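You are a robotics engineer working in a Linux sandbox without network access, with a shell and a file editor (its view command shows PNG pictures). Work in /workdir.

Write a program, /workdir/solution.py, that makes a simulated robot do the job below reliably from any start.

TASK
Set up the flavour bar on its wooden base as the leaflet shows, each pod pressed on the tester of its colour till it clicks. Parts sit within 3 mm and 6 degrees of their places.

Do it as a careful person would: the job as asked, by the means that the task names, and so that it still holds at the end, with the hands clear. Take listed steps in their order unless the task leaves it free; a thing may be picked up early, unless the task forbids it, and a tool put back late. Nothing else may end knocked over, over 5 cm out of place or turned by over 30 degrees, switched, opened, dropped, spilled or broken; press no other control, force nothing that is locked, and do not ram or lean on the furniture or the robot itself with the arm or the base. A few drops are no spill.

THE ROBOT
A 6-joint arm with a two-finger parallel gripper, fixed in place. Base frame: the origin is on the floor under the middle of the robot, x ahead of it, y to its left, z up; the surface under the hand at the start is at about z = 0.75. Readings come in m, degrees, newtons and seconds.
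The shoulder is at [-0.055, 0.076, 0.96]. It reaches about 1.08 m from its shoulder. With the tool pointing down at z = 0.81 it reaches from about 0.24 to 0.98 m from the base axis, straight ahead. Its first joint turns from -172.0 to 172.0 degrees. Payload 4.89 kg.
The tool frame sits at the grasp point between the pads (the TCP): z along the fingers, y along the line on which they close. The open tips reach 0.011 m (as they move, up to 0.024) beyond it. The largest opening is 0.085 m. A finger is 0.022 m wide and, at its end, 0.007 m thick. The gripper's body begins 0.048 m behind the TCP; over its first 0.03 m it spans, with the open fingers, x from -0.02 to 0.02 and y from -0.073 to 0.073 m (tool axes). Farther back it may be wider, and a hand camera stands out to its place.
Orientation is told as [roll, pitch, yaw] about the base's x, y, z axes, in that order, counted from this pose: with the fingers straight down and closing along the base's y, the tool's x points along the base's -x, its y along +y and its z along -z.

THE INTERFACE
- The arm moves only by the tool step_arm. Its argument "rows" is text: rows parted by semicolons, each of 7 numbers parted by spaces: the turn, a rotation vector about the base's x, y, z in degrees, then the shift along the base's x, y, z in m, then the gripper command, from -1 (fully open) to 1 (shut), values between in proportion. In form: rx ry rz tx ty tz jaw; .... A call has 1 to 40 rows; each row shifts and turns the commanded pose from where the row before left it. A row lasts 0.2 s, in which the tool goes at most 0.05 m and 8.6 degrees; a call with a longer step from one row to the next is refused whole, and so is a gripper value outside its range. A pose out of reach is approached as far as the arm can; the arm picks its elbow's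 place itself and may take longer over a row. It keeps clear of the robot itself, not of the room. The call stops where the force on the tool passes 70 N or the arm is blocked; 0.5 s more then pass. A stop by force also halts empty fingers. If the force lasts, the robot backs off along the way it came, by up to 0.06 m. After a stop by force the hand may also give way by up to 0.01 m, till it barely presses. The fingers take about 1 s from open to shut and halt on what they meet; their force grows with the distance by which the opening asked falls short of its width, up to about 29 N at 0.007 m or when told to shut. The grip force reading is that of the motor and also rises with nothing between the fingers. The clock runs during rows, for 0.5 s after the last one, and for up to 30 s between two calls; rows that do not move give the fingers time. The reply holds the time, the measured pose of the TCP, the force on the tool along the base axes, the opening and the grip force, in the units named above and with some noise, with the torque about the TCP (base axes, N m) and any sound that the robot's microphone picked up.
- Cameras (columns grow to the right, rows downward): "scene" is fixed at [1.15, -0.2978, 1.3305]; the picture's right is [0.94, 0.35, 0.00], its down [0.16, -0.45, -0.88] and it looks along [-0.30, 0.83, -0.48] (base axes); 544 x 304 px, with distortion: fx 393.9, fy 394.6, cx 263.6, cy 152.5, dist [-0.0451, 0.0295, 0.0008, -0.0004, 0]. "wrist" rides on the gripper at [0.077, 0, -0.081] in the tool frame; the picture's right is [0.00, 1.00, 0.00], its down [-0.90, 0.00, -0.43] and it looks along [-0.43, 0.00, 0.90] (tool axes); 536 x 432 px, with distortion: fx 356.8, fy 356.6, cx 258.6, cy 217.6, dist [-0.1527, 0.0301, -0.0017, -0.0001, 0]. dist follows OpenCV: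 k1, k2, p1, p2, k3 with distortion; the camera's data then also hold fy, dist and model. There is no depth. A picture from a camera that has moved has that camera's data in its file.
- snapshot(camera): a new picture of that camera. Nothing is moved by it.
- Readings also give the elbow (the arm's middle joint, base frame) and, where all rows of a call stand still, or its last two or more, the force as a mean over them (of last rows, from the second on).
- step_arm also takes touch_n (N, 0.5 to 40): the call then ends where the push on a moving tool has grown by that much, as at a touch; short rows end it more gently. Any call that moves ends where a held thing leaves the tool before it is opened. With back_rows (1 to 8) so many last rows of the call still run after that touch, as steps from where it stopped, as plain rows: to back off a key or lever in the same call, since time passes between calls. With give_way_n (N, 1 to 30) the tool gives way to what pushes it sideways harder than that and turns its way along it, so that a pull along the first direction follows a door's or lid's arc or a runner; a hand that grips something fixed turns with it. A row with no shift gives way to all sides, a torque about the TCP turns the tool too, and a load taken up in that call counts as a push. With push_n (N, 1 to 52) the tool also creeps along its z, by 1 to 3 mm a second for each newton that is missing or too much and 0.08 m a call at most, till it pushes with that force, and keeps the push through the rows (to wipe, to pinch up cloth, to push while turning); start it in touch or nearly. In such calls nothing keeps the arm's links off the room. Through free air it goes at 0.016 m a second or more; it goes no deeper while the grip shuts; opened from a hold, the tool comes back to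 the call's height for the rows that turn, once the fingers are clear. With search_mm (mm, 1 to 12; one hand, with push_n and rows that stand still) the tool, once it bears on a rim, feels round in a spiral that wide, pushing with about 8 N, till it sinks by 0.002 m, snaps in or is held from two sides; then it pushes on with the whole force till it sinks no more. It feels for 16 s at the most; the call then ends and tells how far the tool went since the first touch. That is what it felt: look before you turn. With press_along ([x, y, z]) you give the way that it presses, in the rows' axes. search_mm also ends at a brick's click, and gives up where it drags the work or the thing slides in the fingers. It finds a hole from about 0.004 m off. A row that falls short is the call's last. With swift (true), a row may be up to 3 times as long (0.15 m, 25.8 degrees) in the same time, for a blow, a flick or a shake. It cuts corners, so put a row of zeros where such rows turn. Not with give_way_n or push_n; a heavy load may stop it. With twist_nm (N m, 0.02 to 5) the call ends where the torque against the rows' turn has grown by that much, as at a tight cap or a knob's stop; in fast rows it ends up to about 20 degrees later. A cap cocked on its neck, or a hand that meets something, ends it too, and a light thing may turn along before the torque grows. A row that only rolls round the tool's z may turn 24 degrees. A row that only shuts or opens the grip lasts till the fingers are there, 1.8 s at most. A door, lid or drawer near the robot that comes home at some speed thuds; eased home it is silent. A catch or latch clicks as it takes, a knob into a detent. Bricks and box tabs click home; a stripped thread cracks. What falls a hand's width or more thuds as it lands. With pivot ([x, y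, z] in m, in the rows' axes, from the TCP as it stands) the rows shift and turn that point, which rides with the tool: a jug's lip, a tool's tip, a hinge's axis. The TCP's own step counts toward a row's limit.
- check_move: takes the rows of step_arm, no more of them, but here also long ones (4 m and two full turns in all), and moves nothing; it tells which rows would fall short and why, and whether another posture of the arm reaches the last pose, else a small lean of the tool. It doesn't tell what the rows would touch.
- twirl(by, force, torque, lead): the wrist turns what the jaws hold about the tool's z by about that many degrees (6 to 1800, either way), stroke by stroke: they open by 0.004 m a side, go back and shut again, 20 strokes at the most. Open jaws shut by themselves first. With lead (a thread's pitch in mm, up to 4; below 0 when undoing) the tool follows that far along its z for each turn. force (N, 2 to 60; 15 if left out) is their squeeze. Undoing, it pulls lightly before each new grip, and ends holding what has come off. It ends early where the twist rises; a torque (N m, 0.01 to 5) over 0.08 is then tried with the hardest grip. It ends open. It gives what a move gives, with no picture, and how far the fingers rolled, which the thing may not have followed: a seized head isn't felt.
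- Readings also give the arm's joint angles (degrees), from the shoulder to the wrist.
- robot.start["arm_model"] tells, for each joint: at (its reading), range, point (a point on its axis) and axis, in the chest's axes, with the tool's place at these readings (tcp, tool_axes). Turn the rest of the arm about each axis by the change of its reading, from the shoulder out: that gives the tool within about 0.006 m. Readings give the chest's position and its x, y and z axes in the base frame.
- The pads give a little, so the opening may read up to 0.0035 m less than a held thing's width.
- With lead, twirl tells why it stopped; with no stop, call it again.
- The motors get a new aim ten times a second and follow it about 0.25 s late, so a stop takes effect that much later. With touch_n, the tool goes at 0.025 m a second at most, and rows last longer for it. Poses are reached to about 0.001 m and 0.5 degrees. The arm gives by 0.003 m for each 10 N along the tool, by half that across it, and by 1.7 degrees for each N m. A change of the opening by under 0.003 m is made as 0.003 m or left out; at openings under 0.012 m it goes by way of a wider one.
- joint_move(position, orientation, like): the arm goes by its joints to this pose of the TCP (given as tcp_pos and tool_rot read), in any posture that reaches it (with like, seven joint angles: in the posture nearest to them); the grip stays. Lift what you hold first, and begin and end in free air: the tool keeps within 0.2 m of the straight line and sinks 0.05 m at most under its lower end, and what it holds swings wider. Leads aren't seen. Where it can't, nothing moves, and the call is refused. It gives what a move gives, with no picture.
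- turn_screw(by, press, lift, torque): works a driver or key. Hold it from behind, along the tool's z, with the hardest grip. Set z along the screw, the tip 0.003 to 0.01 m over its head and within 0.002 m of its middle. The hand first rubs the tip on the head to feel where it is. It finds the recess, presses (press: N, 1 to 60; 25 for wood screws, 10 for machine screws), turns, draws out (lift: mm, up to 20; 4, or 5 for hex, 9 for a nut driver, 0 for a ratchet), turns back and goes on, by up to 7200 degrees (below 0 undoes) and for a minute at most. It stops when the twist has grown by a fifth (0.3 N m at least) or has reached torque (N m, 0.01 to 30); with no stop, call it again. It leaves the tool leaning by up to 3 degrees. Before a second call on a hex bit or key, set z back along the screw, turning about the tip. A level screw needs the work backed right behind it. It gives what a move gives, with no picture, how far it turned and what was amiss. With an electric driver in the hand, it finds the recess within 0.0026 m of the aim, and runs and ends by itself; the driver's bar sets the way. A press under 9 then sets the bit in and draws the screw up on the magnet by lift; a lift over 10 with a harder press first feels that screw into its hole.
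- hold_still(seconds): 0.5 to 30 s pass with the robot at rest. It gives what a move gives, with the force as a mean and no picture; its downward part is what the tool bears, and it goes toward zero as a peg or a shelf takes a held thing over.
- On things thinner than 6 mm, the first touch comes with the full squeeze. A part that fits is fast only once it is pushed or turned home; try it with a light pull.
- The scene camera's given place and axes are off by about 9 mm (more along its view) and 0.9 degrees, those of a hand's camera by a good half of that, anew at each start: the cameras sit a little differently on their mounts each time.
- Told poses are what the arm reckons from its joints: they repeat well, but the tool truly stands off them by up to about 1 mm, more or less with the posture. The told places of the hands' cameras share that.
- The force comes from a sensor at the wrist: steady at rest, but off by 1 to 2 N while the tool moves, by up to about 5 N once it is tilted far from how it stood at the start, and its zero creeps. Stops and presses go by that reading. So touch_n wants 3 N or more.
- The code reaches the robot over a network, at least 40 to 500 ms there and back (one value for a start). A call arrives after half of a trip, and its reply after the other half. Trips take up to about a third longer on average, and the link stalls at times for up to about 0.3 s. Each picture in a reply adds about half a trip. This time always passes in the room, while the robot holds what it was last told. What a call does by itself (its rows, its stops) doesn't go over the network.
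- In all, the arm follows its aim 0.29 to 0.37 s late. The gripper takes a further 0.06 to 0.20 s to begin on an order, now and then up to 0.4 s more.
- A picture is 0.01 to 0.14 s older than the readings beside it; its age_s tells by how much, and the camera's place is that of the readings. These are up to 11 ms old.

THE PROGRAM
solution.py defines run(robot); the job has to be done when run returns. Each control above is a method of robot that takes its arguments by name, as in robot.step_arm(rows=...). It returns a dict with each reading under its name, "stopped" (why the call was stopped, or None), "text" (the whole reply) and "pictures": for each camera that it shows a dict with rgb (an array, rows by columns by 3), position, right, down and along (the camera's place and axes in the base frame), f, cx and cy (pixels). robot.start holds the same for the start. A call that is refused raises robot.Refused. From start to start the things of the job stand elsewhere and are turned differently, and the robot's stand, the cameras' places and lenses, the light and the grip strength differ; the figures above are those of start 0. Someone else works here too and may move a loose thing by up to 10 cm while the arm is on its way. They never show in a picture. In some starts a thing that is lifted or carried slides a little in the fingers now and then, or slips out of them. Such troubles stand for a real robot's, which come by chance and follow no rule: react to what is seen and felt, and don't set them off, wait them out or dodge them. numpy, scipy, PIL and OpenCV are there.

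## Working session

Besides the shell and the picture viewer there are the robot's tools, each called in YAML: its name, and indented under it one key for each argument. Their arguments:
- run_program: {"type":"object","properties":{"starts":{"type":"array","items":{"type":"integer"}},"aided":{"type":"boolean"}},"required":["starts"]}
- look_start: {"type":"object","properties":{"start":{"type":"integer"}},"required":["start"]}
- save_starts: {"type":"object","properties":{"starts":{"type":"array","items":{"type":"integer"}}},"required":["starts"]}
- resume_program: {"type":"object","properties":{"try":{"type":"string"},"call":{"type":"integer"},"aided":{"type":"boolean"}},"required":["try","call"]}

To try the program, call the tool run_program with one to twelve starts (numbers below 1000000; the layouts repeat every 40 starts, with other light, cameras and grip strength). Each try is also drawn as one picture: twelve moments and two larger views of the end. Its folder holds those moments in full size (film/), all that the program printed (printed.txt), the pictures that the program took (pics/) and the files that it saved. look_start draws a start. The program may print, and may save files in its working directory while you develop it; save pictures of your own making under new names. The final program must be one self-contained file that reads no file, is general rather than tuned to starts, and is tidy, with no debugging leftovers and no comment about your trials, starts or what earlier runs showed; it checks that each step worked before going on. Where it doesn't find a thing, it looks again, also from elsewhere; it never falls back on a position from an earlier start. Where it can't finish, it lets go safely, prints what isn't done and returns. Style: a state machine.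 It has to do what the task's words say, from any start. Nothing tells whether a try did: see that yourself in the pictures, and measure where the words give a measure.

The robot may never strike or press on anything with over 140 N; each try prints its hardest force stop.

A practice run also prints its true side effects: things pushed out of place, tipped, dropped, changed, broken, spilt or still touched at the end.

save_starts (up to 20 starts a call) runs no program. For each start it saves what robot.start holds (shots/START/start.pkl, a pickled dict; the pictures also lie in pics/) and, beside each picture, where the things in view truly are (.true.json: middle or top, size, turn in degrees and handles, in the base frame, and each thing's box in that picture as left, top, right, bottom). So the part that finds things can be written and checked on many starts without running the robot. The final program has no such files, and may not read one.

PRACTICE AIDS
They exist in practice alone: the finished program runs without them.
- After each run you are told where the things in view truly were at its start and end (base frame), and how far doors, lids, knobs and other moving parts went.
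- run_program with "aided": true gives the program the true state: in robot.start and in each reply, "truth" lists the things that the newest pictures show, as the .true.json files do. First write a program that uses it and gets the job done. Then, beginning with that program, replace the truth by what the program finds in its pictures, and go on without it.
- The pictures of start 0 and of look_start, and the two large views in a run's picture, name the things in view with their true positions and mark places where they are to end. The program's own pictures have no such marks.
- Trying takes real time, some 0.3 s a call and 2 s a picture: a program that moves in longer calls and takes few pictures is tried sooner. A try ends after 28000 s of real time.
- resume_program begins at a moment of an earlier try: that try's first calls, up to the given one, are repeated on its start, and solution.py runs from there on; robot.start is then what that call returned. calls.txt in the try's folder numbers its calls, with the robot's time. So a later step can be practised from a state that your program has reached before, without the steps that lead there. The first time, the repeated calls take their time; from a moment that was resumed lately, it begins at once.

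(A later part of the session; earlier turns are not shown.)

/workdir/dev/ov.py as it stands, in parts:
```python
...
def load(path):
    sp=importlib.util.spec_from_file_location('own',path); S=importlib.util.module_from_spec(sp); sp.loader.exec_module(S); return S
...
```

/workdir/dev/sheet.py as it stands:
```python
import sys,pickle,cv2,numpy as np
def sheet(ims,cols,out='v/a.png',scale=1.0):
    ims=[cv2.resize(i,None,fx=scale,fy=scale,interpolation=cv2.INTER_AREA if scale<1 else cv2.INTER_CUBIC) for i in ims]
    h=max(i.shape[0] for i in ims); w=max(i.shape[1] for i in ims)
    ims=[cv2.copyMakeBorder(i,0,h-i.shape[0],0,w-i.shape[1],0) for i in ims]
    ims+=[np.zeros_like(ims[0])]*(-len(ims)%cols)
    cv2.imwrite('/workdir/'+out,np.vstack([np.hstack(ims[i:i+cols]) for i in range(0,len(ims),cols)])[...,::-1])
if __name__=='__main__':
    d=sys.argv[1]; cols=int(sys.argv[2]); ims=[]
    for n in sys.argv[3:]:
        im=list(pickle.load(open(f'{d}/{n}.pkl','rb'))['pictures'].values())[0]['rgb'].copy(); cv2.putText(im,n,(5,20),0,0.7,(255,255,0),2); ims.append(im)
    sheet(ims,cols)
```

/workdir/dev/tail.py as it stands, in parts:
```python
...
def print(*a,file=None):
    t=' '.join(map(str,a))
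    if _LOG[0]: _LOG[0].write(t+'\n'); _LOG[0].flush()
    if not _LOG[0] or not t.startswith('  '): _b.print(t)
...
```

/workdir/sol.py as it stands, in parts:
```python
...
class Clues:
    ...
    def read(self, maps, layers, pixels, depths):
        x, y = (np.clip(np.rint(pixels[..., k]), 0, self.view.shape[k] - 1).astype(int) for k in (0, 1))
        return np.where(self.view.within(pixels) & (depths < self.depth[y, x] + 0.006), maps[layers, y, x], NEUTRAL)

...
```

```bash
cd /workdir; cat src/p3x_finder.py; cat dev/replay.py dev/ov.py dev/pics.py
```

```text
# ------------------------------------------------------------------ finding a loose part

CORNERS = np.array(list(itertools.product((-1, 1), repeat=3)))
BOX_EDGES = np.array([(i, j) for i, j in itertools.combinations(range(8), 2) if (CORNERS[i] != CORNERS[j]).sum() == 1])
NEUTRAL = 0.3  # the worth of a spot that is hidden, or that shows a known thing


class Clues:
    """A picture without its distortion, as maps of what speaks for a missing part."""

    TURNS = 16

    def __init__(self, view, part, things):
        self.view, self.eye, self.look = view, view.pose[:3, 3], part.boxes[0].look
        self.centres = np.array([b.centre - part.boxes[0].centre for b in part.boxes])
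        self.halves = np.array([b.size / 2 - 0.2 * b.radius for b in part.boxes])
        K = np.eye(3)
        K[[0, 1], [0, 1]], K[:2, 2] = view.focal, view.centre
        self.matrix = K @ view.pose[:3, :3].T
        self.rgb = np.maximum(cv2.undistort(view.rgb, K, view.distortion), 0)
        self.depth, alike, explained = self.render(things)
        self.colour = likeness(self.rgb, self.look).astype(np.float32)
        self.fillings = np.array([likeness(self.rgb, b.look) for b in part.boxes])
        if self.look == "grey":
            busy = np.sqrt(abs(cv2.cornerMinEigenVal(np.log(self.rgb.mean(-1) + 0.05), 7)))
            self.fillings *= ramp(busy, 0.06, 0.02)
        else:
            self.fillings[0][alike] *= NEUTRAL
        ys, xs = np.mgrid[-6:7, -6:7]
        sides = []
        for angle in np.arange(self.TURNS) * 2 * np.pi / self.TURNS:
            c, s = np.cos(angle), np.sin(angle)
            kernel = np.exp(-0.5 * ((xs * c + ys * s - 1.8) / 0.6) ** 2 - 0.5 * ((ys * c - xs * s) / 2.5) ** 2)
            side = cv2.filter2D(self.rgb, -1, (kernel / kernel.sum()).astype(np.float32))
            sides.append((side, likeness(side, self.look)))
        edges, faint = [], 0.1 if self.look == "grey" else 0.18
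        for (outer, beyond), (inner, within) in zip(sides, sides[self.TURNS // 2:] + sides):
            strength = contrast(inner, outer)[0]
            strength = np.maximum(1.3 * strength - cv2.GaussianBlur(strength, (0, 0), 4), 0)  # not shade or weave
            worth = (0.08 + 0.92 * within) * (1 - faint * beyond) * strength ** 2 / (strength ** 2 + faint ** 2)
            worth = np.where(explained, np.minimum(worth, NEUTRAL), worth).astype(np.float32)
            edges.append(cv2.GaussianBlur(cv2.dilate(worth, np.ones((2, 2))) / 2 + worth / 2, (0, 0), 0.8))
        self.edges = np.array(edges)

    def project(self, points):
        """Pixels and depths."""
        q = (points - self.eye) @ self.matrix.T
        return q[..., :2] / np.maximum(q[..., 2:], 1e-3), q[..., 2]

    def rays(self, pixels):
        return np.concatenate([pixels, np.ones_like(pixels[..., :1])], -1) @ np.linalg.inv(self.matrix).T

    def render(self, things):
        """For each pixel: the depth of the known thing there, if it looks like the part, if it has an edge."""
        known = [t for t in things if t.known]
        solids = [(T, half, b.look) for t in known for (T, half), b in zip(t.solids(), t.boxes)]
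        solids += [(t.pose @ shift(s.x, s.y, s.z), np.r_[s.mouth, 0.001] / 2, "hole")
                   for t in known for s in t.sockets if s.z < 0.1]
        solids += [(T, half, "hole") for T, half in self.view.hand(0.002)]
        depth, faces = np.full(self.rgb.shape[:2], 9.0), np.zeros(self.rgb.shape[:2], np.uint16)
        for n, (T, half, _) in enumerate(solids):
            corners, distances = self.project(apply(T, CORNERS * half))
            if distances.min() < 0.01:
                continue
            hull = cv2.convexHull(np.rint(corners).astype(np.int32))
            ys, xs = np.nonzero(cv2.fillConvexPoly(np.zeros(faces.shape, np.uint8), hull, 1))
            start, ray = apply(inv(T), self.eye), self.rays(np.c_[xs, ys]) @ T[:3, :3] + 1e-12
            enter = np.minimum((-half - start) / ray, (half - start) / ray)
            front = enter.max(1) < depth[ys, xs]
            depth[ys[front], xs[front]] = enter.max(1)[front]
            faces[ys[front], xs[front]] = 3 * (n + 1) + enter.argmax(1)[front]
        looks = np.array([""] + [look.replace("wood", "tobacco") for _, _, look in solids])
        alike, holes = ((looks == look).astype(np.uint8)[faces // 3] for look in (self.look, "hole"))
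        near = np.ones((3, 3))
        edges = holes + (cv2.morphologyEx(faces, cv2.MORPH_GRADIENT, near) > 0)
        return depth, cv2.dilate(alike, near) > 0, cv2.dilate(edges, near) > 0

    def read(self, maps, layers, pixels, depths):
        x, y = (np.clip(np.rint(pixels[..., k]), 0, self.view.shape[k] - 1).astype(int) for k in (0, 1))
        return np.where(self.view.within(pixels) & (depths < self.depth[y, x] + 0.006), maps[layers, y, x], NEUTRAL)

    def along(self, ends, depths, inside):
        """The mean worth of stretches of outline, given a pixel on the inner side of each."""
        way = ends[..., 1, :] - ends[..., 0, :]
        normals = way[..., ::-1] * (1, -1)
        normals *= np.sign(((ends[..., 0, :] - inside) * normals).sum(-1, keepdims=True))
        turns = np.rint(np.arctan2(normals[..., 1:], normals[..., :1]) * self.TURNS / (2 * np.pi)).astype(int)
        t = np.linspace(0.1, 0.9, 6)
        return self.read(self.edges, turns % self.TURNS, ends[..., :1, :] + t[:, None] * way[..., None, :],
                         depths[..., :1] + t * np.diff(depths)).mean(-1)

    def either_side(self, ends, depths):
        across = (ends[..., 1, :] - ends[..., 0, :])[..., ::-1] * (1, -1)
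        return np.maximum(*(self.along(ends, depths, ends[..., 0, :] + k * across) for k in (1, -1)))

    def lines(self):
        """The straight edges that may belong to the part, by their two ends."""
        detector = cv2.createLineSegmentDetector(cv2.LSD_REFINE_STD)
        found = [detector.detect(np.clip(image, 0, 255).astype(np.uint8))[0]
                 for image in (230 + 110 * np.log(self.rgb.mean(-1) + 0.08), 100 * self.colour)]
        ends = np.concatenate([f.reshape(-1, 2, 2) for f in found if f is not None] + [np.zeros((0, 2, 2))])
        length = np.linalg.norm(ends[:, 1] - ends[:, 0], axis=1)
        merit = (self.either_side(ends, np.zeros((len(ends), 2))) - NEUTRAL) * np.sqrt(length) * (length > 7)
        return ends[np.argsort(-merit)[:min(150, (merit > 0).sum())]]

    def merit(self, poses):
        """How well the part would suit the picture with its main box at each of the poses."""
        R, middle, half = poses[:, :3, :3], poses[:, :3, 3], self.halves[0]
        corners, depths = self.project(middle[:, None] + (CORNERS * half) @ R.transpose(0, 2, 1))
        eye = np.einsum("ni,nij->nj", self.eye - middle, R)
        borders = (CORNERS[BOX_EDGES].sum(1) / 2 * eye[:, None] > half).sum(-1) == 1
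        chosen = np.argsort(~borders, axis=1)[:, :6]
        rows = np.arange(len(poses))[:, None]
        ends, end_depths = (a[rows[..., None], BOX_EDGES[chosen]] for a in (corners, depths))
        weights = borders[rows, chosen] * np.sqrt(np.linalg.norm(ends[:, :, 1] - ends[:, :, 0], axis=-1)) + 1e-6
        rim = (self.along(ends, end_depths, corners.mean(1, keepdims=True)) * weights).sum(1) / weights.sum(1)
        spots = np.concatenate([CORNERS * half * 0.3] + [c + CORNERS * h * 0.7 for c, h in zip(self.centres, self.halves)])
        pixels, depths = self.project(middle[:, None] + spots @ R.transpose(0, 2, 1))
        rays, fronts = (spots - eye[:, None]).transpose(2, 0, 1) + 1e-12, []
        for centre, size in zip(self.centres, self.halves):
            a, b = ((centre + k * size - eye).T[..., None] / rays for k in (-1, 1))
            enter = np.minimum(a, b).max(0)
            fronts.append(np.where(enter < np.maximum(a, b).min(0), enter, 9.0))
        filled = self.read(self.fillings, np.argmin(fronts, 0), pixels, depths * np.min(fronts, 0)).mean(1)
        share = 0.3 if len(fronts) == 1 else 0.55
        return (1 - share) * rim + share * filled


def space_lines(clues, longest):
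    """Edges that the pictures agree on, by their two ends in space."""
    lines = [c.lines() for c in clues]
    found = []
    for (a, seen_a), (b, seen_b) in itertools.permutations(zip(clues, lines), 2):
        rays, sight = a.rays(seen_a), b.rays(seen_b)
        planes = np.cross(sight[:, 0], sight[:, 1])
        reach = (planes @ (b.eye - a.eye))[None, :, None] / (np.einsum("aek,bk->abe", rays, planes) + 1e-12)
        ends = a.eye + reach[..., None] * rays[:, None]
        way = seen_b[:, 1] - seen_b[:, 0]
        share = ((b.project(ends)[0] - seen_b[:, :1]) * way[:, None]).sum(-1) / (way ** 2).sum(-1)[:, None]
        overlap = np.minimum(share.max(-1), 1) - np.maximum(share.min(-1), 0)
        length = np.linalg.norm(ends[:, :, 1] - ends[:, :, 0], axis=-1)
        found.append(ends[(overlap > 0.5 * np.maximum(np.ptp(share, axis=-1), 0.6)) & (length < 1.1 * longest)
                          & (abs(ends[..., 2] - TABLE_Z - 0.1) < 0.106).all(-1)])
    ends = np.concatenate(found)
    length = np.linalg.norm(ends[:, 1] - ends[:, 0], axis=1)
    merit = (np.mean([c.either_side(*c.project(ends)) for c in clues], 0) - NEUTRAL) * np.sqrt(length)
    return ends[np.argsort(-merit)[:120]]


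def boxes_along(ends, half):
    """The poses in which a box has one of its edges on a line."""
    poses = []
    length, middle = np.linalg.norm(ends[1] - ends[0]), ends.mean(0)
    rolls = np.radians(np.arange(0, 360, 10))[:, None]
    for k, sign in itertools.product(np.nonzero(2 * half > max(0.85 * length, 0.008))[0], (1, -1)):
        way = sign * unit(ends[1] - ends[0])
        level = unit(np.cross(way, UP + 1e-6))
        first = level * np.cos(rolls) + np.cross(way, level) * np.sin(rolls)
        R = np.roll(np.stack([way + 0 * first, first, np.cross(way, first)], -1), k, -1)
        spare = half[k] - length / 2
        for slide in (0, spare, -spare) if spare > 0.002 else (0,):
            T = np.tile(np.eye(4), (len(R), 1, 1))
            T[:, :3, :3], T[:, :3, 3] = R, middle + slide * way - R @ (half * (np.arange(3) != k))
            poses.append(T)
    return poses


def sightings(views, part, things, count=8):
    """The likeliest poses of a loose part, however it stands, lies or leans."""
    clues = [Clues(view, part, things) for view in views]
    half = clues[0].halves[0]
    holders = [t.solids()[0] for t in things if t.kind in HOLDERS and t.known]
    random = np.random.default_rng(0)

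    def merit(poses):
        corners = poses[:, None, :3, 3] + np.r_[CORNERS * half, [(0, 0, 0)]] @ poses[:, :3, :3].transpose(0, 2, 1)
        gap = corners[..., 2].min(1) - TABLE_Z - MAT / 2
        for T, size in holders:
            local = apply(inv(T), corners)
            local[..., :2] = abs(local[..., :2])
            gap = np.minimum(gap, (local - size).max(-1).min(-1))
        return np.mean([c.merit(poses) for c in clues], 0) - 0.15 * ramp(abs(gap), 0.003, 0.014)

    def distinct(poses, merits, most):
        kept, outlines = [], []
        for k in np.argsort(-merits)[:3000]:
            corners = apply(poses[k], CORNERS * half)
            if not kept or np.linalg.norm(np.array(outlines)[:, :, None] - corners, axis=-1).min(1).max(1).min() > 0.005:
                kept.append(k)
                outlines.append(corners)
            if len(kept) == most:
                break
        return poses[kept], merits[kept]

    seeds = [T for ends in space_lines(clues, 2 * half.max()) for T in boxes_along(ends, half)]
    if not seeds:
        return []
    poses = np.concatenate(seeds)
    poses = poses[poses[:, 2, 3] - abs(poses[:, 2, :3]) @ half > TABLE_Z - 0.008]
    poses, _ = distinct(poses, merit(poses), 60)
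    arms = np.hypot(np.roll(half, 1), np.roll(half, 2))
    for size in (0.003, 0.002, 0.0015, 0.001, 0.001, 0.0007, 0.0005):
        steps = random.normal(size=(60, 6)) * size * (random.random((60, 6)) < 0.5) * np.r_[1, 1, 1, np.degrees(1 / arms)]
        trials = poses[:, None] @ np.array([np.eye(4)] + [twist(s) for s in steps])
        merits = merit(trials.reshape(-1, 4, 4)).reshape(len(poses), -1)
        poses, merits = trials[np.arange(len(poses)), merits.argmax(1)], merits.max(1)
    return [(m, T @ shift(-part.boxes[0].centre)) for T, m in zip(*distinct(poses, merits, count))]


def right_way_up(view, part, things):
    """Above zero if the part's print or groove shows where it should, below if at the other end."""
    if part.kind not in MARKS:
        return 0.0
    face, height = MARKS[part.kind]
    eye = apply(inv(part.pose), view.pose[:3, 3])
    points = np.zeros((2, 31, 3))
    points[..., face] = np.sign(eye[face]) * part.size[face] / 2
    points[..., 1 - face] = np.linspace(-0.33, 0.33, 31) * part.size[1 - face]
    points[..., 2] = [[height], [-height]]
    world = apply(part.pose, points)
    pixels = view.project(world)
    others = [s for t in things if t.known and t is not part for s in t.solids()]
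    seen = view.within(pixels).all(0) & ~view.hidden(world.reshape(-1, 3), others + view.hand()).reshape(2, -1).any(0)
    if seen.mean() < 0.6:
        return 0.0
    marked, plain = np.log(np.maximum(view.sample(pixels)[:, seen], 0) + 0.1).std(1).mean(-1)
    return float((marked - plain) * ramp(abs(unit(eye)[face]), 0.2, 0.5))


"""replay.py RUNDIR [stop_call]: run the present solution.py on a run's recorded replies"""
import sys,pickle;sys.path[:0]=['/workdir','/workdir/dev']
class Stop(BaseException): pass
class Replay:
    class Refused(Exception): pass
    def __init__(s,d,stop=None): s.log=pickle.load(open(d+'/rec.pkl','rb')); s.start=s.log[0][2]; s.i=0; s.stop=stop
    def __getattr__(s,n):
        def f(**kw):
            s.i+=1
            if s.i>=len(s.log) or (s.stop and s.i>s.stop): raise Stop()
            name,k,out=s.log[s.i]
            if name!=n: print('DIVERGED at',s.i,name,n); raise Stop()
            if 'refused' in out: raise s.Refused(out['refused'])
            return out
        return f
def replay(d,stop=None,quiet=False,mod='solution'):
    import importlib,io,contextlib
    if mod=='own':
        import importlib.util
        sp=importlib.util.spec_from_file_location('own',d+'/solution.py'); S=importlib.util.module_from_spec(sp); sp.loader.exec_module(S)
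    else: S=importlib.import_module(mod)
    S._REPLAY[0]=True
    with contextlib.redirect_stdout(io.StringIO() if quiet else sys.stdout):
        try: S.run(Replay(d,stop))
        except Stop: pass
    return S,S._J[0]
if __name__=='__main__': replay(sys.argv[1],int(sys.argv[2]) if len(sys.argv)>2 else None)
"""ov.py RUNDIR call:name[:k] ...  overlays of fits made after that many calls (k-th such fit)"""
from replay import *
import cv2,numpy as np,importlib.util,os
from sheet import sheet
def load(path):
    sp=importlib.util.spec_from_file_location('own',path); S=importlib.util.module_from_spec(sp); sp.loader.exec_module(S); return S
def harvest(d):
    """all fits of a run (with its own program), as self-contained cases"""
    import copy,io,contextlib
    f=d+'/fits.pkl'
    if os.path.exists(f): return pickle.load(open(f,'rb'))
    S=load(d+'/solution.py'); S._REPLAY[0]=True; out=[]; f0=S.fit; R=Replay(d); init=S.View.__init__
    def vinit(s,*a): init(s,*a); s.call=R.i
    S.View.__init__=vinit
    def fit(views,thing,things,spread,frame=None):
        r=f0(views,thing,things,spread,frame)
        st=[(t.kind,t.flavour,t.local,None if t.holder is None else things.index(t.holder),None if t.socket is None else t.holder.sockets.index(t.socket)) for t in things]
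        fr=sys._getframe(1); chain=[]
        while fr: chain.append(fr.f_code.co_name); fr=fr.f_back
        out.append(dict(call=R.i+1,state=[c for c in chain if c in S._STATES][0],quiet=S._QUIET[0],views=[(v.call,v.tool,v.opening) for v in views],mount=views[0].lens.mount.copy(),white=views[0].lens.white,things=st,k=things.index(thing),name=thing.name,spread=spread,frame=frame,pose=r.pose,score=r.score,count=r.count))
        return r
    S.fit=fit
    with contextlib.redirect_stdout(io.StringIO()):
        try: S.run(R)
        except Stop: pass
    pickle.dump(out,open(f,'wb')); return out
_logs={}
def rebuild(S,d,c):
    if d not in _logs: _logs.clear(); _logs[d]=pickle.load(open(d+'/rec.pkl','rb'))
    log=_logs[d]; lens=S.Lens(); lens.mount=c['mount']; lens.white=c['white']; views=[]
    for call,tool,op in c['views']:
        p=log[call][2]['pictures']['wrist']; v=S.View(p,lens,tool,op); v.raw=p['rgb']; views.append(v)
    things=[S.Thing(k,f) for k,f,*_ in c['things']]
    for t,(k,f,local,h,sk) in zip(things,c['things']): t.put(local,None if h is None else things[h],None if sk is None else things[h].sockets[sk])
    return views,things[c['k']],things
def overlay(S,v,t,things,size=(420,420),label='',gamma=0.7,z=None):
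    e=S.edges_of(v,t,things)
    if e is None or not len(e.points): px=v.project(t.pose[None,:3,3]); ok=np.zeros(1)
    else:
        p=S.Profiles(v,e,t.pose,3); _,trust,off=p.locate(1.0); px=p.pixels; ok=S.ramp(trust,0.08,0.3)*S.ramp(abs(off),1.6,0.8)
    z=z or float(np.clip(min(size[0]/(np.ptp(px[:,0])+50),size[1]/(np.ptp(px[:,1])+50)),0.8,4)); c=(px.min(0)+px.max(0))/2
    M=np.array([[z,0,size[0]/2-z*c[0]],[0,z,size[1]/2-z*c[1]]]); im=cv2.warpAffine(v.raw,M,size,flags=cv2.INTER_CUBIC); im=(255*(im/255.)**gamma).astype(np.uint8)
    for q,o in zip(px@M[:,:2].T+M[:,2],ok): cv2.circle(im,tuple(np.rint(q*16).astype(int)),16,(0,255,255) if o>0.5 else (255,0,255),-1,cv2.LINE_AA,4)
    cv2.putText(im,label,(3,16),0,0.5,(255,255,0),1); return im
if __name__=='__main__':
    import sol as S
    d=sys.argv[1]; C=harvest(d); ims=[]
    for a in sys.argv[2:]:
        call,name,*k=a.split(':'); c=[c for c in C if c['call']==int(call) and name in c['name']][int(k[0]) if k else 0]
        views,t,things=rebuild(S,d,c); t.pose=c['pose']; ims.append(overlay(S,views[-1],t,things,label='%s %s %s %.2f'%(call,c['state'],c['name'],c['score'])))
    sheet(ims,min(4,len(ims)))
"""pics.py RUNDIR cols scale call.. : the snapshots at or after these calls"""
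import sys,pickle,cv2,numpy as np
sys.path.insert(0,'/workdir/dev')
from sheet import sheet
log=pickle.load(open(sys.argv[1]+'/rec.pkl','rb')); ims=[]; z=float(sys.argv[3])
for c in map(int,sys.argv[4:]):
    i=next(i for i in range(c,len(log)) if log[i][0]=='snapshot'); im=cv2.resize(log[i][2]['pictures']['wrist']['rgb'],None,fx=z,fy=z,interpolation=cv2.INTER_AREA); im=(255*(im/255.)**0.75).astype(np.uint8)
    cv2.putText(im,str(i),(3,16),0,0.55,(255,0,0),2); ims.append(im)
sheet(ims,int(sys.argv[2]))
```

```bash
cd /workdir; grep -n "" runs/014_start8/trace.txt | sed -n '/\[34[0-9]\] /,+70p' | cut -c1-170 | head -120; cat runs/014_start8/printed.txt | head -30
```

```text
455:  [340] RELEASE post
456:  [342] CHECK post
457:       fit base           0.82 n487 [-0.2 -0.1  0.2  0.   0.1 -0. ]
458:       fit post           0.77 n67 [-0.2 -0.1  0.1 -0.   0.1 -0.1]
459:  [343] JUDGE post
460:  [343] LOCATE post
461:       fit plate rack     0.97 n217 [ 0.5  0.2  1.1 -0.   0.  -0.1]
462:       fit post           0.97 n34 [ 0.1  0.  -0.   0.1  0.  -0. ]
463:  [345] CHOOSE_GRASP post
464:       plan cost 0.5 w18 open30 tilt 10/10 lean 0.0 at [ 0.  -2.2 71.7] goal base 
465:  [345] APPROACH post
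466:       fit plate rack     0.98 n277 [-0.3 -0.3  1.1 -0.2  0.  -0. ]
467:       fit post           0.97 n70 [0.  0.  0.1 0.  0.  0.1]
468:  [348] GRASP post
469:       feel 5.0 False left 0.8  F [0.9, 0.7, 0.7]
470:       grip 18.0
471:  [352] CARRY post
472:       fit post           0.92 n56 [ 0.6 -0.1  0.4 -0.   0.  -0. ]
473:       fit post           0.93 n60 [ 0.9 -0.1  0.1 -0.  -0.1 -0. ]
474:       fit base           0.81 n611 [ 0.1  0.2 -0.1 -0.  -0.   0.1]
475:  [354] AIM post
476:       fit post           0.06 n60 [ 0. -0.  0. -0. -0.  0.]
477:       fit post           0.28 n54 [ 5.6  0.1 -1.4 -0.  14.6  0. ]
478:       fit post           0.49 n56 [ 5.6  0.2 -3.9  0.  25.7 -0. ]
479:       fit base           0.19 n345 [ 0.7 -2.9 -0.   0.  -0.  -0.1]
480:post: the base is no longer where it was
481:  [356] RECOVER post
482:  [357] CARRY post
483:       fit post           0.05 n52 [ 0. -0.  0.  0.  0. -0.]
484:       fit post           0.40 n66 [ 3.2 -0.5 -0.3  0.1 15.4 -0. ]
485:       fit post           0.60 n48 [ 4.8  0.1 -4.9 -0.1 29.7  0. ]
486:       fit base           0.65 n590 [ 0.2 -0.1  0.2 -0.   0.   0.1]
487:  [359] AIM post
488:       fit post           0.06 n57 [-0.1 -0.  -0.   0.   0.  -0. ]
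489:       fit post           0.55 n57 [ 4.1 -0.7  0.4  0.1 15.1 -0. ]
490:       fit base           0.69 n385 [-0.1  0.2  0.   0.  -0.   0. ]
491:       fit post           0.30 n58 [-0.   0.1 -0.  -0.  -0.   0. ]
492:       fit post           0.38 n59 [ 2.  -0.1  0.1  0.1  2.3 -0. ]
493:       fit post           0.57 n42 [ 3.1  0.7 -1.4 -0.1 23.2  0.1]
494:       fit base           0.59 n239 [-0.2 -0.1 -0.3  0.  -0.   0.1]
495:  [363] INSERT post
496:       feel 4.0 True left 21.4 short 15.3 of 19.0 F [1.3, 1.2, 0.3]
497:       feel 8.0 False left 4.6 short -1.8 of 19.0 F [1.3, 1.3, 7.6]
498:  [366] RELEASE post
499:  [368] CHECK post
500:       fit base           0.56 n250 [ 0.1 -0.1  0.2 -0.  -0.  -0. ]
501:       fit post           0.48 n59 [-0.8 -0.1  0.1  0.5 -3.5 -0.1]
502:  [369] JUDGE post
503:  [369] LOCATE header
504:       fit plate rack     0.97 n212 [-0.   0.4  1.  -0.  -0.   0. ]
505:       fit header         0.95 n51 [ 0.1  0.  -0.  -0.1  0.2  0.1]
506:  [371] CHOOSE_GRASP header
507:       plan cost 2.8 w4 open16 tilt 25/25 lean 4.0 at [-50.2   0.   34.2] goal base 
508:  [371] APPROACH header
509:       fit plate rack     0.95 n213 [-0.7 -0.7  1.   0.1 -0.  -0. ]
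510:       fit header         1.00 n60 [-0.1  0.3 -0.   0.3 -0.2  0. ]
511:  [374] GRASP header
512:       feel 5.0 False left 1.0  F [2.2, 0.8, 1.7]
513:       grip 4.1
514:  [378] CARRY header
515:       fit header         0.61 n36 [-0.   0.5 -0.  -0.2  0.   0.1]
516:       fit header         0.68 n31 [ 1.4  0.4  1.9 -0.1  3.7  0.1]
517:       fit base           0.62 n406 [-0.8  0.1  0.2  0.  -0.  -0.3]
518:  [380] AIM header
519:       fit header         0.57 n26 [-0.  -0.2  0.  -0.   0.   0. ]
520:       fit header         0.51 n35 [-0.2 -0.2  0.5 -0.1 -0.1  0. ]
521:       fit base           0.54 n542 [ 0.2 -0.3  0.4  0.  -0.1  0.3]
522:       fit post           0.45 n13 [-0.   0.   0.  -0.4 -0.   0. ]
523:       fit post           0.50 n82 [ 0.   0.   0.  -0.5  0.2  0. ]
524:       fit header         0.58 n34 [-0.   0.1  0.  -0.  -0.   0. ]
525:       fit header         0.65 n27 [ 0.7 -0.4  2.   0.   0.2 -0.1]
post: the base is no longer where it was
post: it is not in its socket
post: it is not where it was seen
post: there is no free way
post: there is no free way
post: there is no free way
post: there is no free way
post: there is no free way
post: there is no free way
Not done: post
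calls 453 pics 133 cpu 84 clock 875.7
```

```bash
cd /workdir; python3 dev/pics.py runs/014_start8 3 0.9 353 355 357 359 361 368; ls runs/014_start8 runs/014_start8/film
```

```text
runs/014_start8:
calls.txt
film
film.png
pics
printed.txt
rec.pkl
solution.py
trace.txt

runs/014_start8/film:
00_0s.png
01_44s.png
02_69s.png
03_104s.png
04_153s.png
05_216s.png
06_268s.png
07_372s.png
08_542s.png
09_704s.png
10_782s.png
11_876s.png
```

View /workdir/v/a.png

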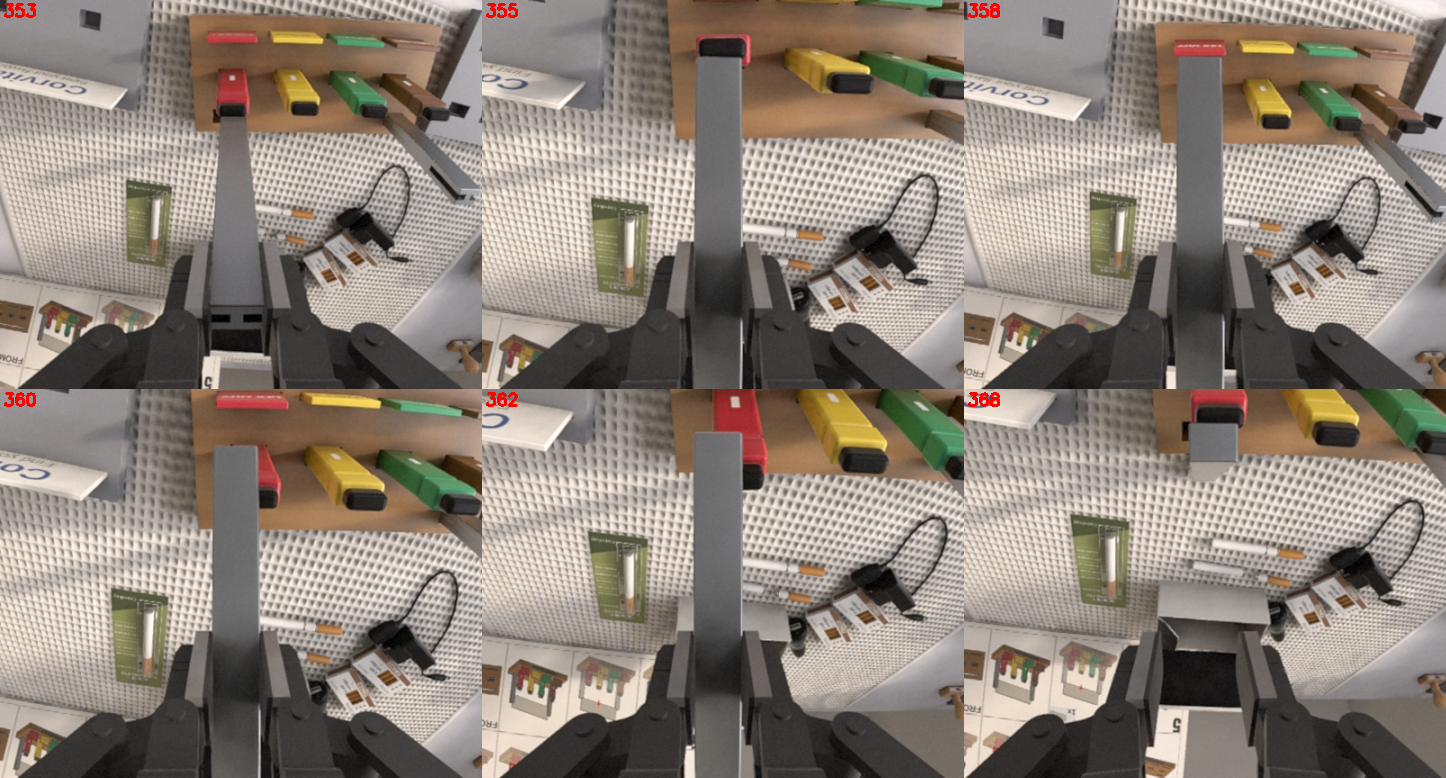

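```bash
cd /workdir; cat > /tmp/a.py <<'E'
import pickle,numpy as np
log=pickle.load(open('runs/014_start8/rec.pkl','rb'))
for i in range(349,368):
    n,k,o=log[i]
    if n=='snapshot': print(i,'snap'); continue
    rows=np.array([[float(v) for v in r.split()] for r in k['rows'].split(';')])
    print(i,len(rows),np.round(rows[:,3:6].sum(0)*1e3),np.round(rows[:,:3].sum(0)),o['clock'],o['tcp_pos'],o['tool_rot'],o['gripper_width'],o['gripper_force'],o['contact_force'],o['ft_torque'],o.get('heard'))
rows=np.array([[float(v) for v in r.split()] for r in log[354][1]['rows'].split(';')]);print(np.round(rows[:,3:6]*1e3))
print(log[354][2]['text'])
E
python3 /tmp/a.py
```

```text
349 15 [  0.   0. -42.] [-0.  0. -0.] 676.6 [0.8513, 0.3934, 0.908] [0.1, -10.0, 39.3] 0.03 0.0 [0.9, 0.7, 0.7] [-0.07, 0.16, 0.03] None
350 1 [0. 0. 0.] [0. 0. 0.] 678.2 [0.8514, 0.3934, 0.9081] [0.0, -10.0, 39.3] 0.018 37.7 [0.8, 0.7, 1.0] [-0.08, 0.14, 0.03] None
351 6 [ 0.  0. 29.] [0. 0. 0.] 680.4 [0.8517, 0.3935, 0.9369] [0.1, -10.0, 39.3] 0.018 37.7 [0.7, 0.9, 0.0] [-0.11, 0.12, 0.02] None
352 8 [-68. 126.  72.] [ 0. -0. 15.] 683.0 [0.7835, 0.5193, 1.0161] [-0.3, -10.5, 54.2] 0.018 38.1 [0.5, 0.0, 12.0] [0.04, 0.18, 0.04] None
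353 snap
354 4 [ 26.  17. -77.] [-0.  0. -0.] 685.7 [0.8102, 0.539, 0.9405] [0.4, -10.5, 53.4] 0.018 37.1 [4.4, 9.9, 13.3] [0.06, 0.35, -0.17] None
355 snap
356 5 [ 0.  0. 50.] [0. 0. 0.] 688.6 [0.8105, 0.5361, 0.9821] [0.1, -10.0, 53.7] 0.018 38.3 [0.8, 0.4, -0.2] [-0.05, 0.15, 0.01] None
357 2 [-26. -19.  19.] [-1. -0.  1.] 690.1 [0.7846, 0.517, 1.0013] [-0.4, -9.5, 54.3] 0.018 37.7 [1.0, 0.4, 0.1] [-0.02, 0.19, 0.04] None
358 snap
359 3 [ 25.  19. -62.] [ 1. -0. -0.] 692.7 [0.8097, 0.5367, 0.9389] [-0.3, -10.2, 54.3] 0.018 37.3 [0.6, 0.3, 0.0] [-0.04, 0.12, 0.02] None
360 snap
361 3 [2. 3. 2.] [12. -9. -0.] 695.2 [0.8107, 0.5378, 0.9427] [-0.1, -24.7, 54.3] 0.018 38.0 [-1.5, -1.9, 2.7] [-0.63, 0.38, 0.02] None
362 snap
363 2 [ 0.  2. -4.] [ 1. -0. -0.] 697.5 [0.8115, 0.5403, 0.9399] [-0.2, -25.7, 54.3] 0.018 38.0 [0.4, -1.2, 4.6] [-0.55, 0.45, 0.05] None
364 12 [  0.  -0. -33.] [-0.  0. -0.] 699.8 [0.8116, 0.5412, 0.9267] [0.0, -25.9, 54.3] 0.018 37.4 [1.3, 1.2, 0.3] [-0.19, 0.2, 0.04] None
365 8 [  0.  -0. -21.] [-0.  0. -0.] 702.4 [0.8119, 0.5418, 0.9096] [-0.1, -25.6, 54.3] 0.018 38.1 [1.3, 1.3, 7.6] [-0.48, 0.43, 0.06] None
366 1 [0. 0. 0.] [0. 0. 0.] 704.2 [0.8118, 0.5417, 0.9095] [-0.1, -25.4, 54.3] 0.03 0.0 [1.5, 2.2, 1.6] [-0.34, 0.25, 0.03] None
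367 8 [ 0.  0. 52.] [0. 0. 0.] 706.8 [0.8116, 0.5416, 0.9572] [-0.1, -25.9, 54.3] 0.03 0.1 [0.9, 1.4, 0.3] [-0.17, 0.14, 0.01] None
[[  9.   6. -26.]
 [  9.   6. -26.]
 [  9.   6. -26.]
 [  0.   0.   0.]]
clock: 685.7
tcp_pos: [0.8102, 0.539, 0.9405]
tool_rot: [0.4, -10.5, 53.4]
contact_force: [4.4, 9.9, 13.3]
ft_torque: [0.06, 0.35, -0.17]
gripper_width: 0.018
gripper_force: 37.1
joint angles: [26.0, 64.0, 0.0, 23.7, 96.8, 84.8, -27.1]
elbow: [0.3999, 0.174, 1.147]
joints allow a turn about the tool's z of: [200.0, -140.0]
chest position: [-0.0003, 0.0002, 0.96]
chest axes: [[1.0, 0.0, 0.0002], [0.0, 1.0, -0.0001], [-0.0002, 0.0001, 1.0]]
```

View /workdir/runs/014_start8/film/09_704s.png

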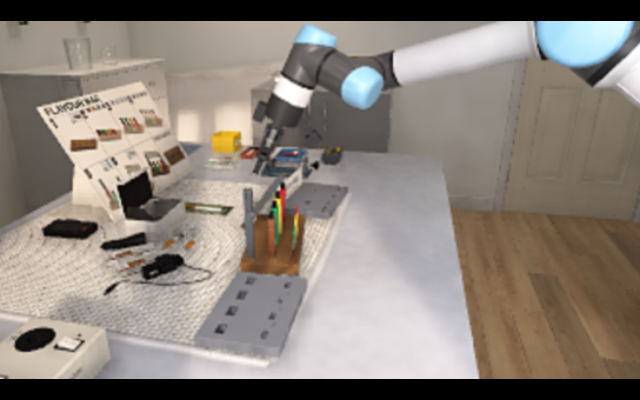

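```bash
cd /workdir; sed -n '526,620p' runs/014_start8/trace.txt | cut -c1-150 | grep -v "fit base" | head -80; cat > /tmp/b.py <<'E'
import re,glob,collections
S=collections.defaultdict(list)
for f in glob.glob('runs/014*/trace.txt'):
    st=None;L=open(f).read().split('\n')
    for i,l in enumerate(L):
        m=re.match(r'  \[(\d+)\] (\w+) (.*)',l)
        if m: st=m[2]; part=m[3]; first=True; continue
        m=re.match(r'\s+fit (.*?)\s+([\d.]+) n(\d+)',l)
        if m and first and m[1]==part and st in('CARRY','AIM','CHECK'):
            S[st,part.split()[-1]].append(float(m[2])); first=False
for k in sorted(S): print(k,sorted(S[k])[:12])
E
python3 /tmp/b.py
```

```text
       fit post           0.09 n9 [ 0.   0.   0.  -0.1  0.   0. ]
       fit post           0.28 n76 [ 0.2  0.1  0.1 -1.1  1.   0. ]
  [384] INSERT header
       feel 4.0 True left 50.0 short 44.0 of 40.0 F [2.4, 1.5, 1.9]
       feel 4.0 True left 49.9 short 43.9 of 40.0 F [2.1, 1.6, 1.1]
       feel 4.0 True left 45.4 short 39.4 of 40.0 F [2.6, 1.3, 0.8]
       feel 8.0 True left 37.9 short 31.9 of 40.0 F [3.5, 0.5, 1.8]
       feel 14.0 False left 6.9 short -0.4 of 40.0 F [10.3, -4.6, 11.0]
  [394] RELEASE header
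  [396] CHECK header
       fit header         0.45 n61 [ 0.   0.4 -0.1  0.4 -0.   0.1]
  [397] LOCATE header
       fit header         0.51 n25 [ 0.1 -0.1 -1.5 -0.1  0.4 -0.5]
  [399] JUDGE header
  [399] REVIEW 
       fit tobacco pod    0.86 n33 [-0.6 -0.5 -0.7  0.4 -0.4 -0.2]
       fit cherry pod     0.79 n32 [ 0.6  0.6 -5.4 -0.5  0.3 -0.1]
       fit tobacco plate  0.91 n41 [ 0.  -0.1 -0.8  0.  -0.1  0.6]
       fit tobacco tester 0.90 n72 [-0.4 -0.3 -0.1 -0.7  0.4  0. ]
       fit vanilla plate  0.76 n41 [-0.3 -0.3 -0.7  0.1 -0.2  0.2]
       fit cherry tester  0.93 n70 [-0.7 -0.3  0.1  0.4  0.5 -0.3]
       fit header         0.27 n39 [ 0.   0.2  3.3  0.  -0.   0.1]
       fit header         0.52 n53 [-0.1 -0.  -3.9  0.4  0.4 -0.2]
       fit post           0.43 n54 [ 0.2 -0.1 -2.2  0.7  0.2  0.1]
       fit post           0.20 n25 [-0.   0.1  0.  -0.1 -0.   0. ]
       fit menthol plate  0.91 n41 [-0.3 -0.3 -0.   0.3 -0.1  0.2]
       fit vanilla tester 0.92 n74 [-0.1 -0.2 -0.3  0.3  0.   0. ]
       fit menthol tester 0.68 n73 [-0.5 -0.4 -0.2 -0.1  0.   0.1]
       fit vanilla pod    0.84 n36 [ 0.2  0.2  0.6 -0.1  0.5  0.1]
       fit menthol pod    0.87 n35 [ 0.1  0.2  0.2 -0.2  0.2 -0.1]
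       fit cherry plate   0.95 n43 [ 0.2  0.8  1.9 -1.1  0.   0.2]
       fit post           0.87 n24 [-0.3 -0.2  0.  -0.1  0.  -0. ]
  [405] LOCATE post
       fit post           0.09 n24 [-0.2  0.1 -0.1 -0.4 -0.5  0. ]
       fit post           0.33 n64 [ 0.6  0.  -1.4 -0.1  2.6 -0. ]
       fit post           0.54 n36 [-0.2  0.  -1.7 -0.3 -1.1  0. ]
  [411] JUDGE post
  [411] REVIEW 
       fit tobacco pod    0.87 n36 [-0.6 -0.5 -0.3  0.8 -0.7 -0.1]
       fit cherry pod     0.73 n32 [ 0.7  0.7 -5.4 -0.6  0.6 -0.1]
       fit tobacco plate  0.93 n41 [-0.1 -0.2 -0.3  0.4 -0.2  0.5]
       fit tobacco tester 0.87 n76 [-0.4 -0.5  0.  -0.5  0.4  0. ]
       fit vanilla plate  0.76 n41 [-0.6 -0.4 -0.8  0.2 -0.3  0.2]
       fit cherry tester  0.90 n70 [-1.1 -0.3 -0.1  0.3  0.6 -0.1]
       fit header         0.19 n40 [-0.   0.1  2.8 -0.2 -0.3  0.2]
       fit header         0.47 n56 [ 0.4 -0.4 -2.4  0.3  1.5  1. ]
       fit post           0.43 n55 [ 0.2 -0.1 -1.9  0.6 -0.2  0.1]
       fit post           0.30 n25 [-0.1  0.1 -0.  -0.3 -0.1 -0. ]
       fit menthol plate  0.91 n41 [-0.5 -0.5  0.5  0.5 -0.2  0.1]
       fit vanilla tester 0.88 n74 [-0.4 -0.3 -0.4  0.3 -0.   0. ]
       fit menthol tester 0.62 n75 [-0.6 -0.5 -0.1 -0.  -0.1  0.1]
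       fit vanilla pod    0.77 n36 [ 0.2  0.1  0.6 -0.2  0.5  0. ]
       fit menthol pod    0.84 n35 [ 0.1  0.2  0.2 -0.2  0.2 -0.1]
       fit cherry plate   0.96 n43 [ 0.   0.5  2.1 -0.9 -0.2 -0.1]
       fit post           0.87 n24 [-0.2 -0.1 -0.   0.1 -0.2 -0. ]
  [417] LOCATE post
       fit post           0.26 n23 [-0.2  0.2 -0.  -0.6 -0.6  0. ]
       fit post           0.42 n56 [ 0.1  0.1  0.2  0.  -0.2 -0. ]
       fit post           0.45 n39 [-0.2  0.  -2.1 -0.2 -1.2 -0. ]
post: it is not in its socket
  [423] RECOVER post
  [424] SEARCH post
       fit tester rack    0.91 n176 [-0.4  0.8  0.5  0.   0.1 -0. ]
       fit plate rack     0.94 n236 [ 0.9 -0.   0.3  0.  -0.   0.1]
       seek post True [868.  737.8 803.2] up [ 0.5 -7.7 -6.4] None
  [430] INSPECT post
       fit post           0.35 n136 [ 0.3  0.4  0.2 -1.6 -1.3 -1.4]
       fit post           0.37 n160 [ 0.2  0.6  0.2 -1.7 -1.2 -1.7]
       fit post           0.39 n136 [ 0.2  1.   0.4 -2.7 -0.2 -0.2]
       fit post           0.34 n160 [-0.1  1.   0.3 -2.6 -0.1 -0.2]
post: it is not where it was seen
  [434] RECOVER post
  [435] SEARCH post
       fit tester rack    0.00 n0 [-0.  0.  0.  0.  0. -0.]
       fit plate rack     0.00 n6 [-0.  0.  0.  0.  0.  0.]
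       seek post True [1354.5  679.8  797.4] up [ 6.5 -6.8 -3.5] None
  [441] INSPECT post
post: there is no free way
  [441] RECOVER post
  [442] INSPECT post
('AIM', 'header') [0.57, 0.71, 0.91, 0.92, 0.95, 0.97]
('AIM', 'plate') [0.37, 0.57, 0.73, 0.76, 0.79, 0.83, 0.85, 0.85, 0.87, 0.89, 0.9, 0.92]
('AIM', 'pod') [0.42, 0.48, 0.51, 0.64, 0.64, 0.68, 0.7, 0.7, 0.71, 0.72, 0.74, 0.76]
('AIM', 'post') [0.06, 0.06, 0.64, 0.69, 0.77, 0.87, 0.88, 0.89, 0.89, 0.91, 0.92, 0.93]
('AIM', 'tester') [0.67, 0.69, 0.78, 0.81, 0.81, 0.83, 0.83, 0.85, 0.86, 0.86, 0.87, 0.9]
('CARRY', 'header') [0.61, 0.7, 0.89, 0.89, 0.97, 0.97]
('CARRY', 'plate') [0.45, 0.51, 0.65, 0.67, 0.7, 0.79, 0.82, 0.82, 0.85, 0.86, 0.86, 0.88]
('CARRY', 'pod') [0.34, 0.55, 0.61, 0.68, 0.68, 0.69, 0.72, 0.73, 0.73, 0.74, 0.74, 0.75]
('CARRY', 'post') [0.05, 0.67, 0.7, 0.89, 0.91, 0.91, 0.91, 0.92, 0.93, 0.94, 0.95, 0.97]
('CARRY', 'tester') [0.33, 0.6, 0.61, 0.69, 0.78, 0.86, 0.87, 0.87, 0.9, 0.91, 0.91, 0.91]
('CHECK', 'header') [0.45, 0.9, 0.93, 0.96, 0.96, 1.0, 1.0, 1.0]
('CHECK', 'plate') [0.62, 0.64, 0.79, 0.8, 0.81, 0.83, 0.83, 0.83, 0.85, 0.88, 0.89, 0.92]
('CHECK', 'pod') [0.72, 0.79, 0.79, 0.79, 0.79, 0.82, 0.82, 0.83, 0.83, 0.83, 0.83, 0.83]
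('CHECK', 'post') [0.48, 0.76, 0.76, 0.77, 0.77, 0.87, 0.9, 0.94, 0.95, 0.95, 0.95, 0.97]
('CHECK', 'tester') [0.68, 0.73, 0.74, 0.78, 0.8, 0.81, 0.83, 0.83, 0.86, 0.87, 0.88, 0.88]
```

```bash
cd /workdir; cat > /tmp/a.py <<'E'
import pickle,numpy as np,glob
for d in sorted(glob.glob('runs/014_*')):
    log=pickle.load(open(d+'/rec.pkl','rb')); F=[]
    for i,(n,k,o) in enumerate(log):
        if n=='step_arm' and len(k)==1 and k['rows'].count(';')>0: F.append((round(float(np.linalg.norm(o['contact_force'])),1),i))
    print(d,len(F),np.percentile([f for f,_ in F],[50,95]).round(1),sorted(F)[::-1][:7])
E
python3 /tmp/a.py; cat dev/droptest.py | head -70
```

```text
runs/014_start2 203 [0.7 1.3] [(1.8, 344), (1.8, 279), (1.8, 7), (1.7, 302), (1.6, 351), (1.5, 349), (1.5, 219)]
runs/014_start25 213 [0.7 3. ] [(5.4, 402), (4.1, 263), (4.0, 261), (3.9, 256), (3.6, 258), (3.5, 262), (3.2, 326)]
runs/014_start32 175 [1.  3.2] [(4.8, 271), (4.4, 266), (3.8, 268), (3.7, 313), (3.5, 230), (3.5, 225), (3.4, 227)]
runs/014_start38 216 [0.8 2.8] [(3.2, 211), (3.1, 227), (3.1, 207), (3.0, 230), (3.0, 223), (3.0, 220), (3.0, 218)]
runs/014_start6 215 [1.2 3.2] [(4.8, 230), (4.8, 228), (4.4, 360), (4.4, 357), (4.2, 287), (4.2, 233), (3.8, 404)]
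runs/014_start8 207 [1.  3.5] [(17.2, 354), (12.0, 352), (8.2, 382), (7.7, 384), (7.3, 380), (4.8, 363), (3.8, 309)]


class DropTest(Job):
    rng=np.random.default_rng()
    def next_part(self):
        if not hasattr(self,'todo'):
            P=self.scene.parts; r=self.rng; self.cases=[]
            pl=list(r.permutation(4)); te=list(r.permutation(4)+4)
            self.todo=[P[k] for k in pl+te]+[p for p in P if p.kind=='pod' and p.known]+P[12:]
            self.drop={P[k] for k in pl[2:]+te[2:]+[8,9,10,11,12,13,14]}
        if not self.todo or self.arm.reply['clock']>1300: return None
        self.part=self.todo.pop(0)
        if self.part.kind=='pod' and self.places[self.part][0] not in self.done:
            self.places[self.part]=self.places[next(p for p in self.scene.parts if p.kind=='pod' and self.places[p][0] in self.done)]
        return self.locate
    def search(self): return self.next_part
    def judge(self): self.done.add(self.part); return self.next_part
    def carry(self):
        part,arm=self.part,self.arm
        if part not in self.drop: return Job.carry(self)
        g=self.plan.goal; home=g.pose@inv(part.local)
        for rise in (0.07,0.04,0):
            legs=self.planner.path(arm.aim,shift(UP*(g.depth+HOVER+rise))@home,arm.opening,part)
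            if legs and self.planner.kin.spare([legs[-1][-1]])>0: break
        poses=[T for leg in legs for T in leg[1:]]; k=int(self.rng.integers(1,len(poses)+1))
        arm.follow(poses[:k]); at=(arm.pose@part.local)[:3,3]; part.put(None)
        arm.jaw=1-2*(self.plan.opening+0.01)/MAX_OPENING; arm.follow([arm.aim]+poses[k:k+2]); arm.follow(line(arm.aim,shift(-0.03,-0.02,0.04)@arm.aim)[1:]); arm.set_opening(0.0)
        point=np.r_[at[:2],TABLE_Z+0.02]; idx=[]
        for yaws,pitches in (((0,-25,25),(10,0,-10)),((60,40,20),(-10,0,-20)),((-60,-40,-20),(-10,0,-20))):
            self.look_at(point,0.33,yaws,pitches); idx.append(len(_R[0].log)-1)
        name={'post':'grooved post','header':'header board'}.get(part.name,part.name)
        truth=[t for i in idx for t in (lambda x:x['things'] if isinstance(x,dict) else x)(_R[0].log[i][2].get('truth',[])) if t['name']==name]
        old=[np.array(c['truth']['centre']) for c in self.cases if c['name']==part.name and c['truth']]+[t.pose[:3,3] for t in self.scene.parts if t.known and t.name==part.name]
        truth=[t for t in truth if all(np.linalg.norm(t['centre']-o)>0.01 for o in old)]
        if truth:
            for yaws,pitches in (((0,-25,25),(20,10,0,-10)),((75,50,25),(-15,-5,-25)),((-75,-50,-25),(-15,-5,-25))):
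                self.look_at(np.array(truth[0]['centre']),0.15+0.8*part.size.max(),yaws,pitches); idx.append(len(_R[0].log)-1)
        things=self.scene.things
        st=[(t.kind,t.flavour,t.local,None if t.holder is None else things.index(t.holder),None if t.socket is None else t.holder.sockets.index(t.socket)) for t in things]
        self.cases.append(dict(name=part.name,at=at,idx=idx,truth=truth[0] if truth else None,things=st,k=things.index(part),mount=self.scene.lens.mount,white=self.scene.lens.white))
        _pickle.dump(self.cases,open('drops.pkl','wb'))
        return self.next_part
_run=run
def run(robot):
    global Job
    _Job=Job
    DropTest.carry.__globals__['_Base']=Job
    class J(DropTest): pass
    _LOG[0]=open('trace.txt','w'); r=_R[0]=_Rec(robot)
    try: _J[0]=J(r); _J[0].run()
    except Exception: print(_tb.format_exc())
    finally: _pickle.dump(r.log,open('rec.pkl','wb'))
```

```bash
cd /workdir; cat dev/drops.py dev/seektest.py dev/ed.py; ls dev
```

```text
from ov import *
import glob
def cases():
    return [(d,c) for d in sorted(glob.glob('/workdir/runs/012_*')) for c in pickle.load(open(d+'/drops.pkl','rb'))]
from scipy.spatial.transform import Rotation as Rot
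def build(S,d,c):
    import ov
    if d not in ov._logs: ov._logs.clear(); ov._logs[d]=pickle.load(open(d+'/rec.pkl','rb'))
    log=ov._logs[d]; vs=[]
    for i in c['idx']:
        r=log[i-1][2]; T=S.shift(np.array(r['tcp_pos'])); T[:3,:3]=Rot.from_euler('xyz',r['tool_rot'],degrees=True).as_matrix(); vs.append((i,T@S.DOWN_TOOL,r['gripper_width']))
    return rebuild(S,d,dict(c,views=vs))
if __name__=='__main__':
    import sol as S
    ims=[]
    for n,(d,c) in enumerate(cases()):
        views,t,things=build(S,d,c); tr=c['truth']
        if tr is None: print(n,c['name'],'no truth'); continue
        print(n,c['name'],'h%d d%d'%((c['at'][2]-0.75)*1e3,np.linalg.norm(c['at'][:2]-tr['centre'][:2])*1e3),'z',tr['centre'][2],'tilt',tr['tilt'],end=' | ')
        v=views[3]; px=v.project(np.array(tr['centre'])); z=0.9; M=np.array([[z,0,110-z*px[0]],[0,z,110-z*px[1]]]); im=cv2.warpAffine(v.raw,M,(220,220)); cv2.putText(im,'%d %s'%(n,c['name']),(3,14),0,0.45,(0,0,255),1); ims.append(im)
    sheet(ims,8)
from drops import *
import sol as S,time,os
C=cases(); sel=[int(a) for a in sys.argv[1:]] or range(len(C)); ims=[]
for n in sel:
    d,c=C[n]; views,t,things=build(S,d,c); tr=np.array(c['truth']['centre']); t0=time.time()
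    sc=S.Scene(); sc.things=things; sc.hand=things[0]; sc.hand.put(views[2].tool)
    ok=sc.seek(views[:3],t); dt=time.time()-t0; s='%d %s %.0fs %s'%(n,c['name'],dt,ok)
    if ok:
        s+=' e%.0f %s'%(np.linalg.norm(t.pose[:3,3]-tr)*1e3,'SOCK' if t.socket else '')
        if not t.socket:
            q=sc.turn_right(views[3:],t).score; s+=' -> %.2f e%.0f tilt %.0f/%d marks %.2f'%(q,np.linalg.norm(t.pose[:3,3]-tr)*1e3,S.tilt_of(t.pose[:3,2]),c['truth']['tilt'],sum(S.right_way_up(v,t,things) for v in views[3:]))
        ims+=[overlay(S,views[k],t,things,(280,280),'%d'%n) for k in (1,3,4)]
        v=views[3]; e=S.edges_of(v,t,things)
    print(s,flush=True)
sheet(ims,6)
def sub(path,a,b,n=1):
    path='/workdir/src/'+path if not path.startswith('/') else path
    s=open(path).read(); assert a in s,(path,a); assert n!=1 or s.count(a)==1,('many',a); open(path,'w').write(s.replace(a,b))
def between(path,a,b,new):
    path='/workdir/src/'+path if not path.startswith('/') else path
    s=open(path).read(); i=s.index(a); j=s.index(b,i+1) if b else len(s); open(path,'w').write(s[:i]+new+s[j:])
ba.py
cal0.py
cal1.py
cam.py
collect.py
common.py
drops.py
droptest.py
ed.py
findtest.py
he0.npy
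held.py
hv.py
m1.py
m2.py
ov.py
pics.py
plantest.py
reach.py
replay.py
roc.py
seektest.py
sheet.py
show.py
sol_v1.py
sol_v2.py
sumr.py
t1.py
t2.py
t3.py
t4.py
t5.py
t6.py
t7.py
t8.py
t9.py
tail.py
vt.py
```

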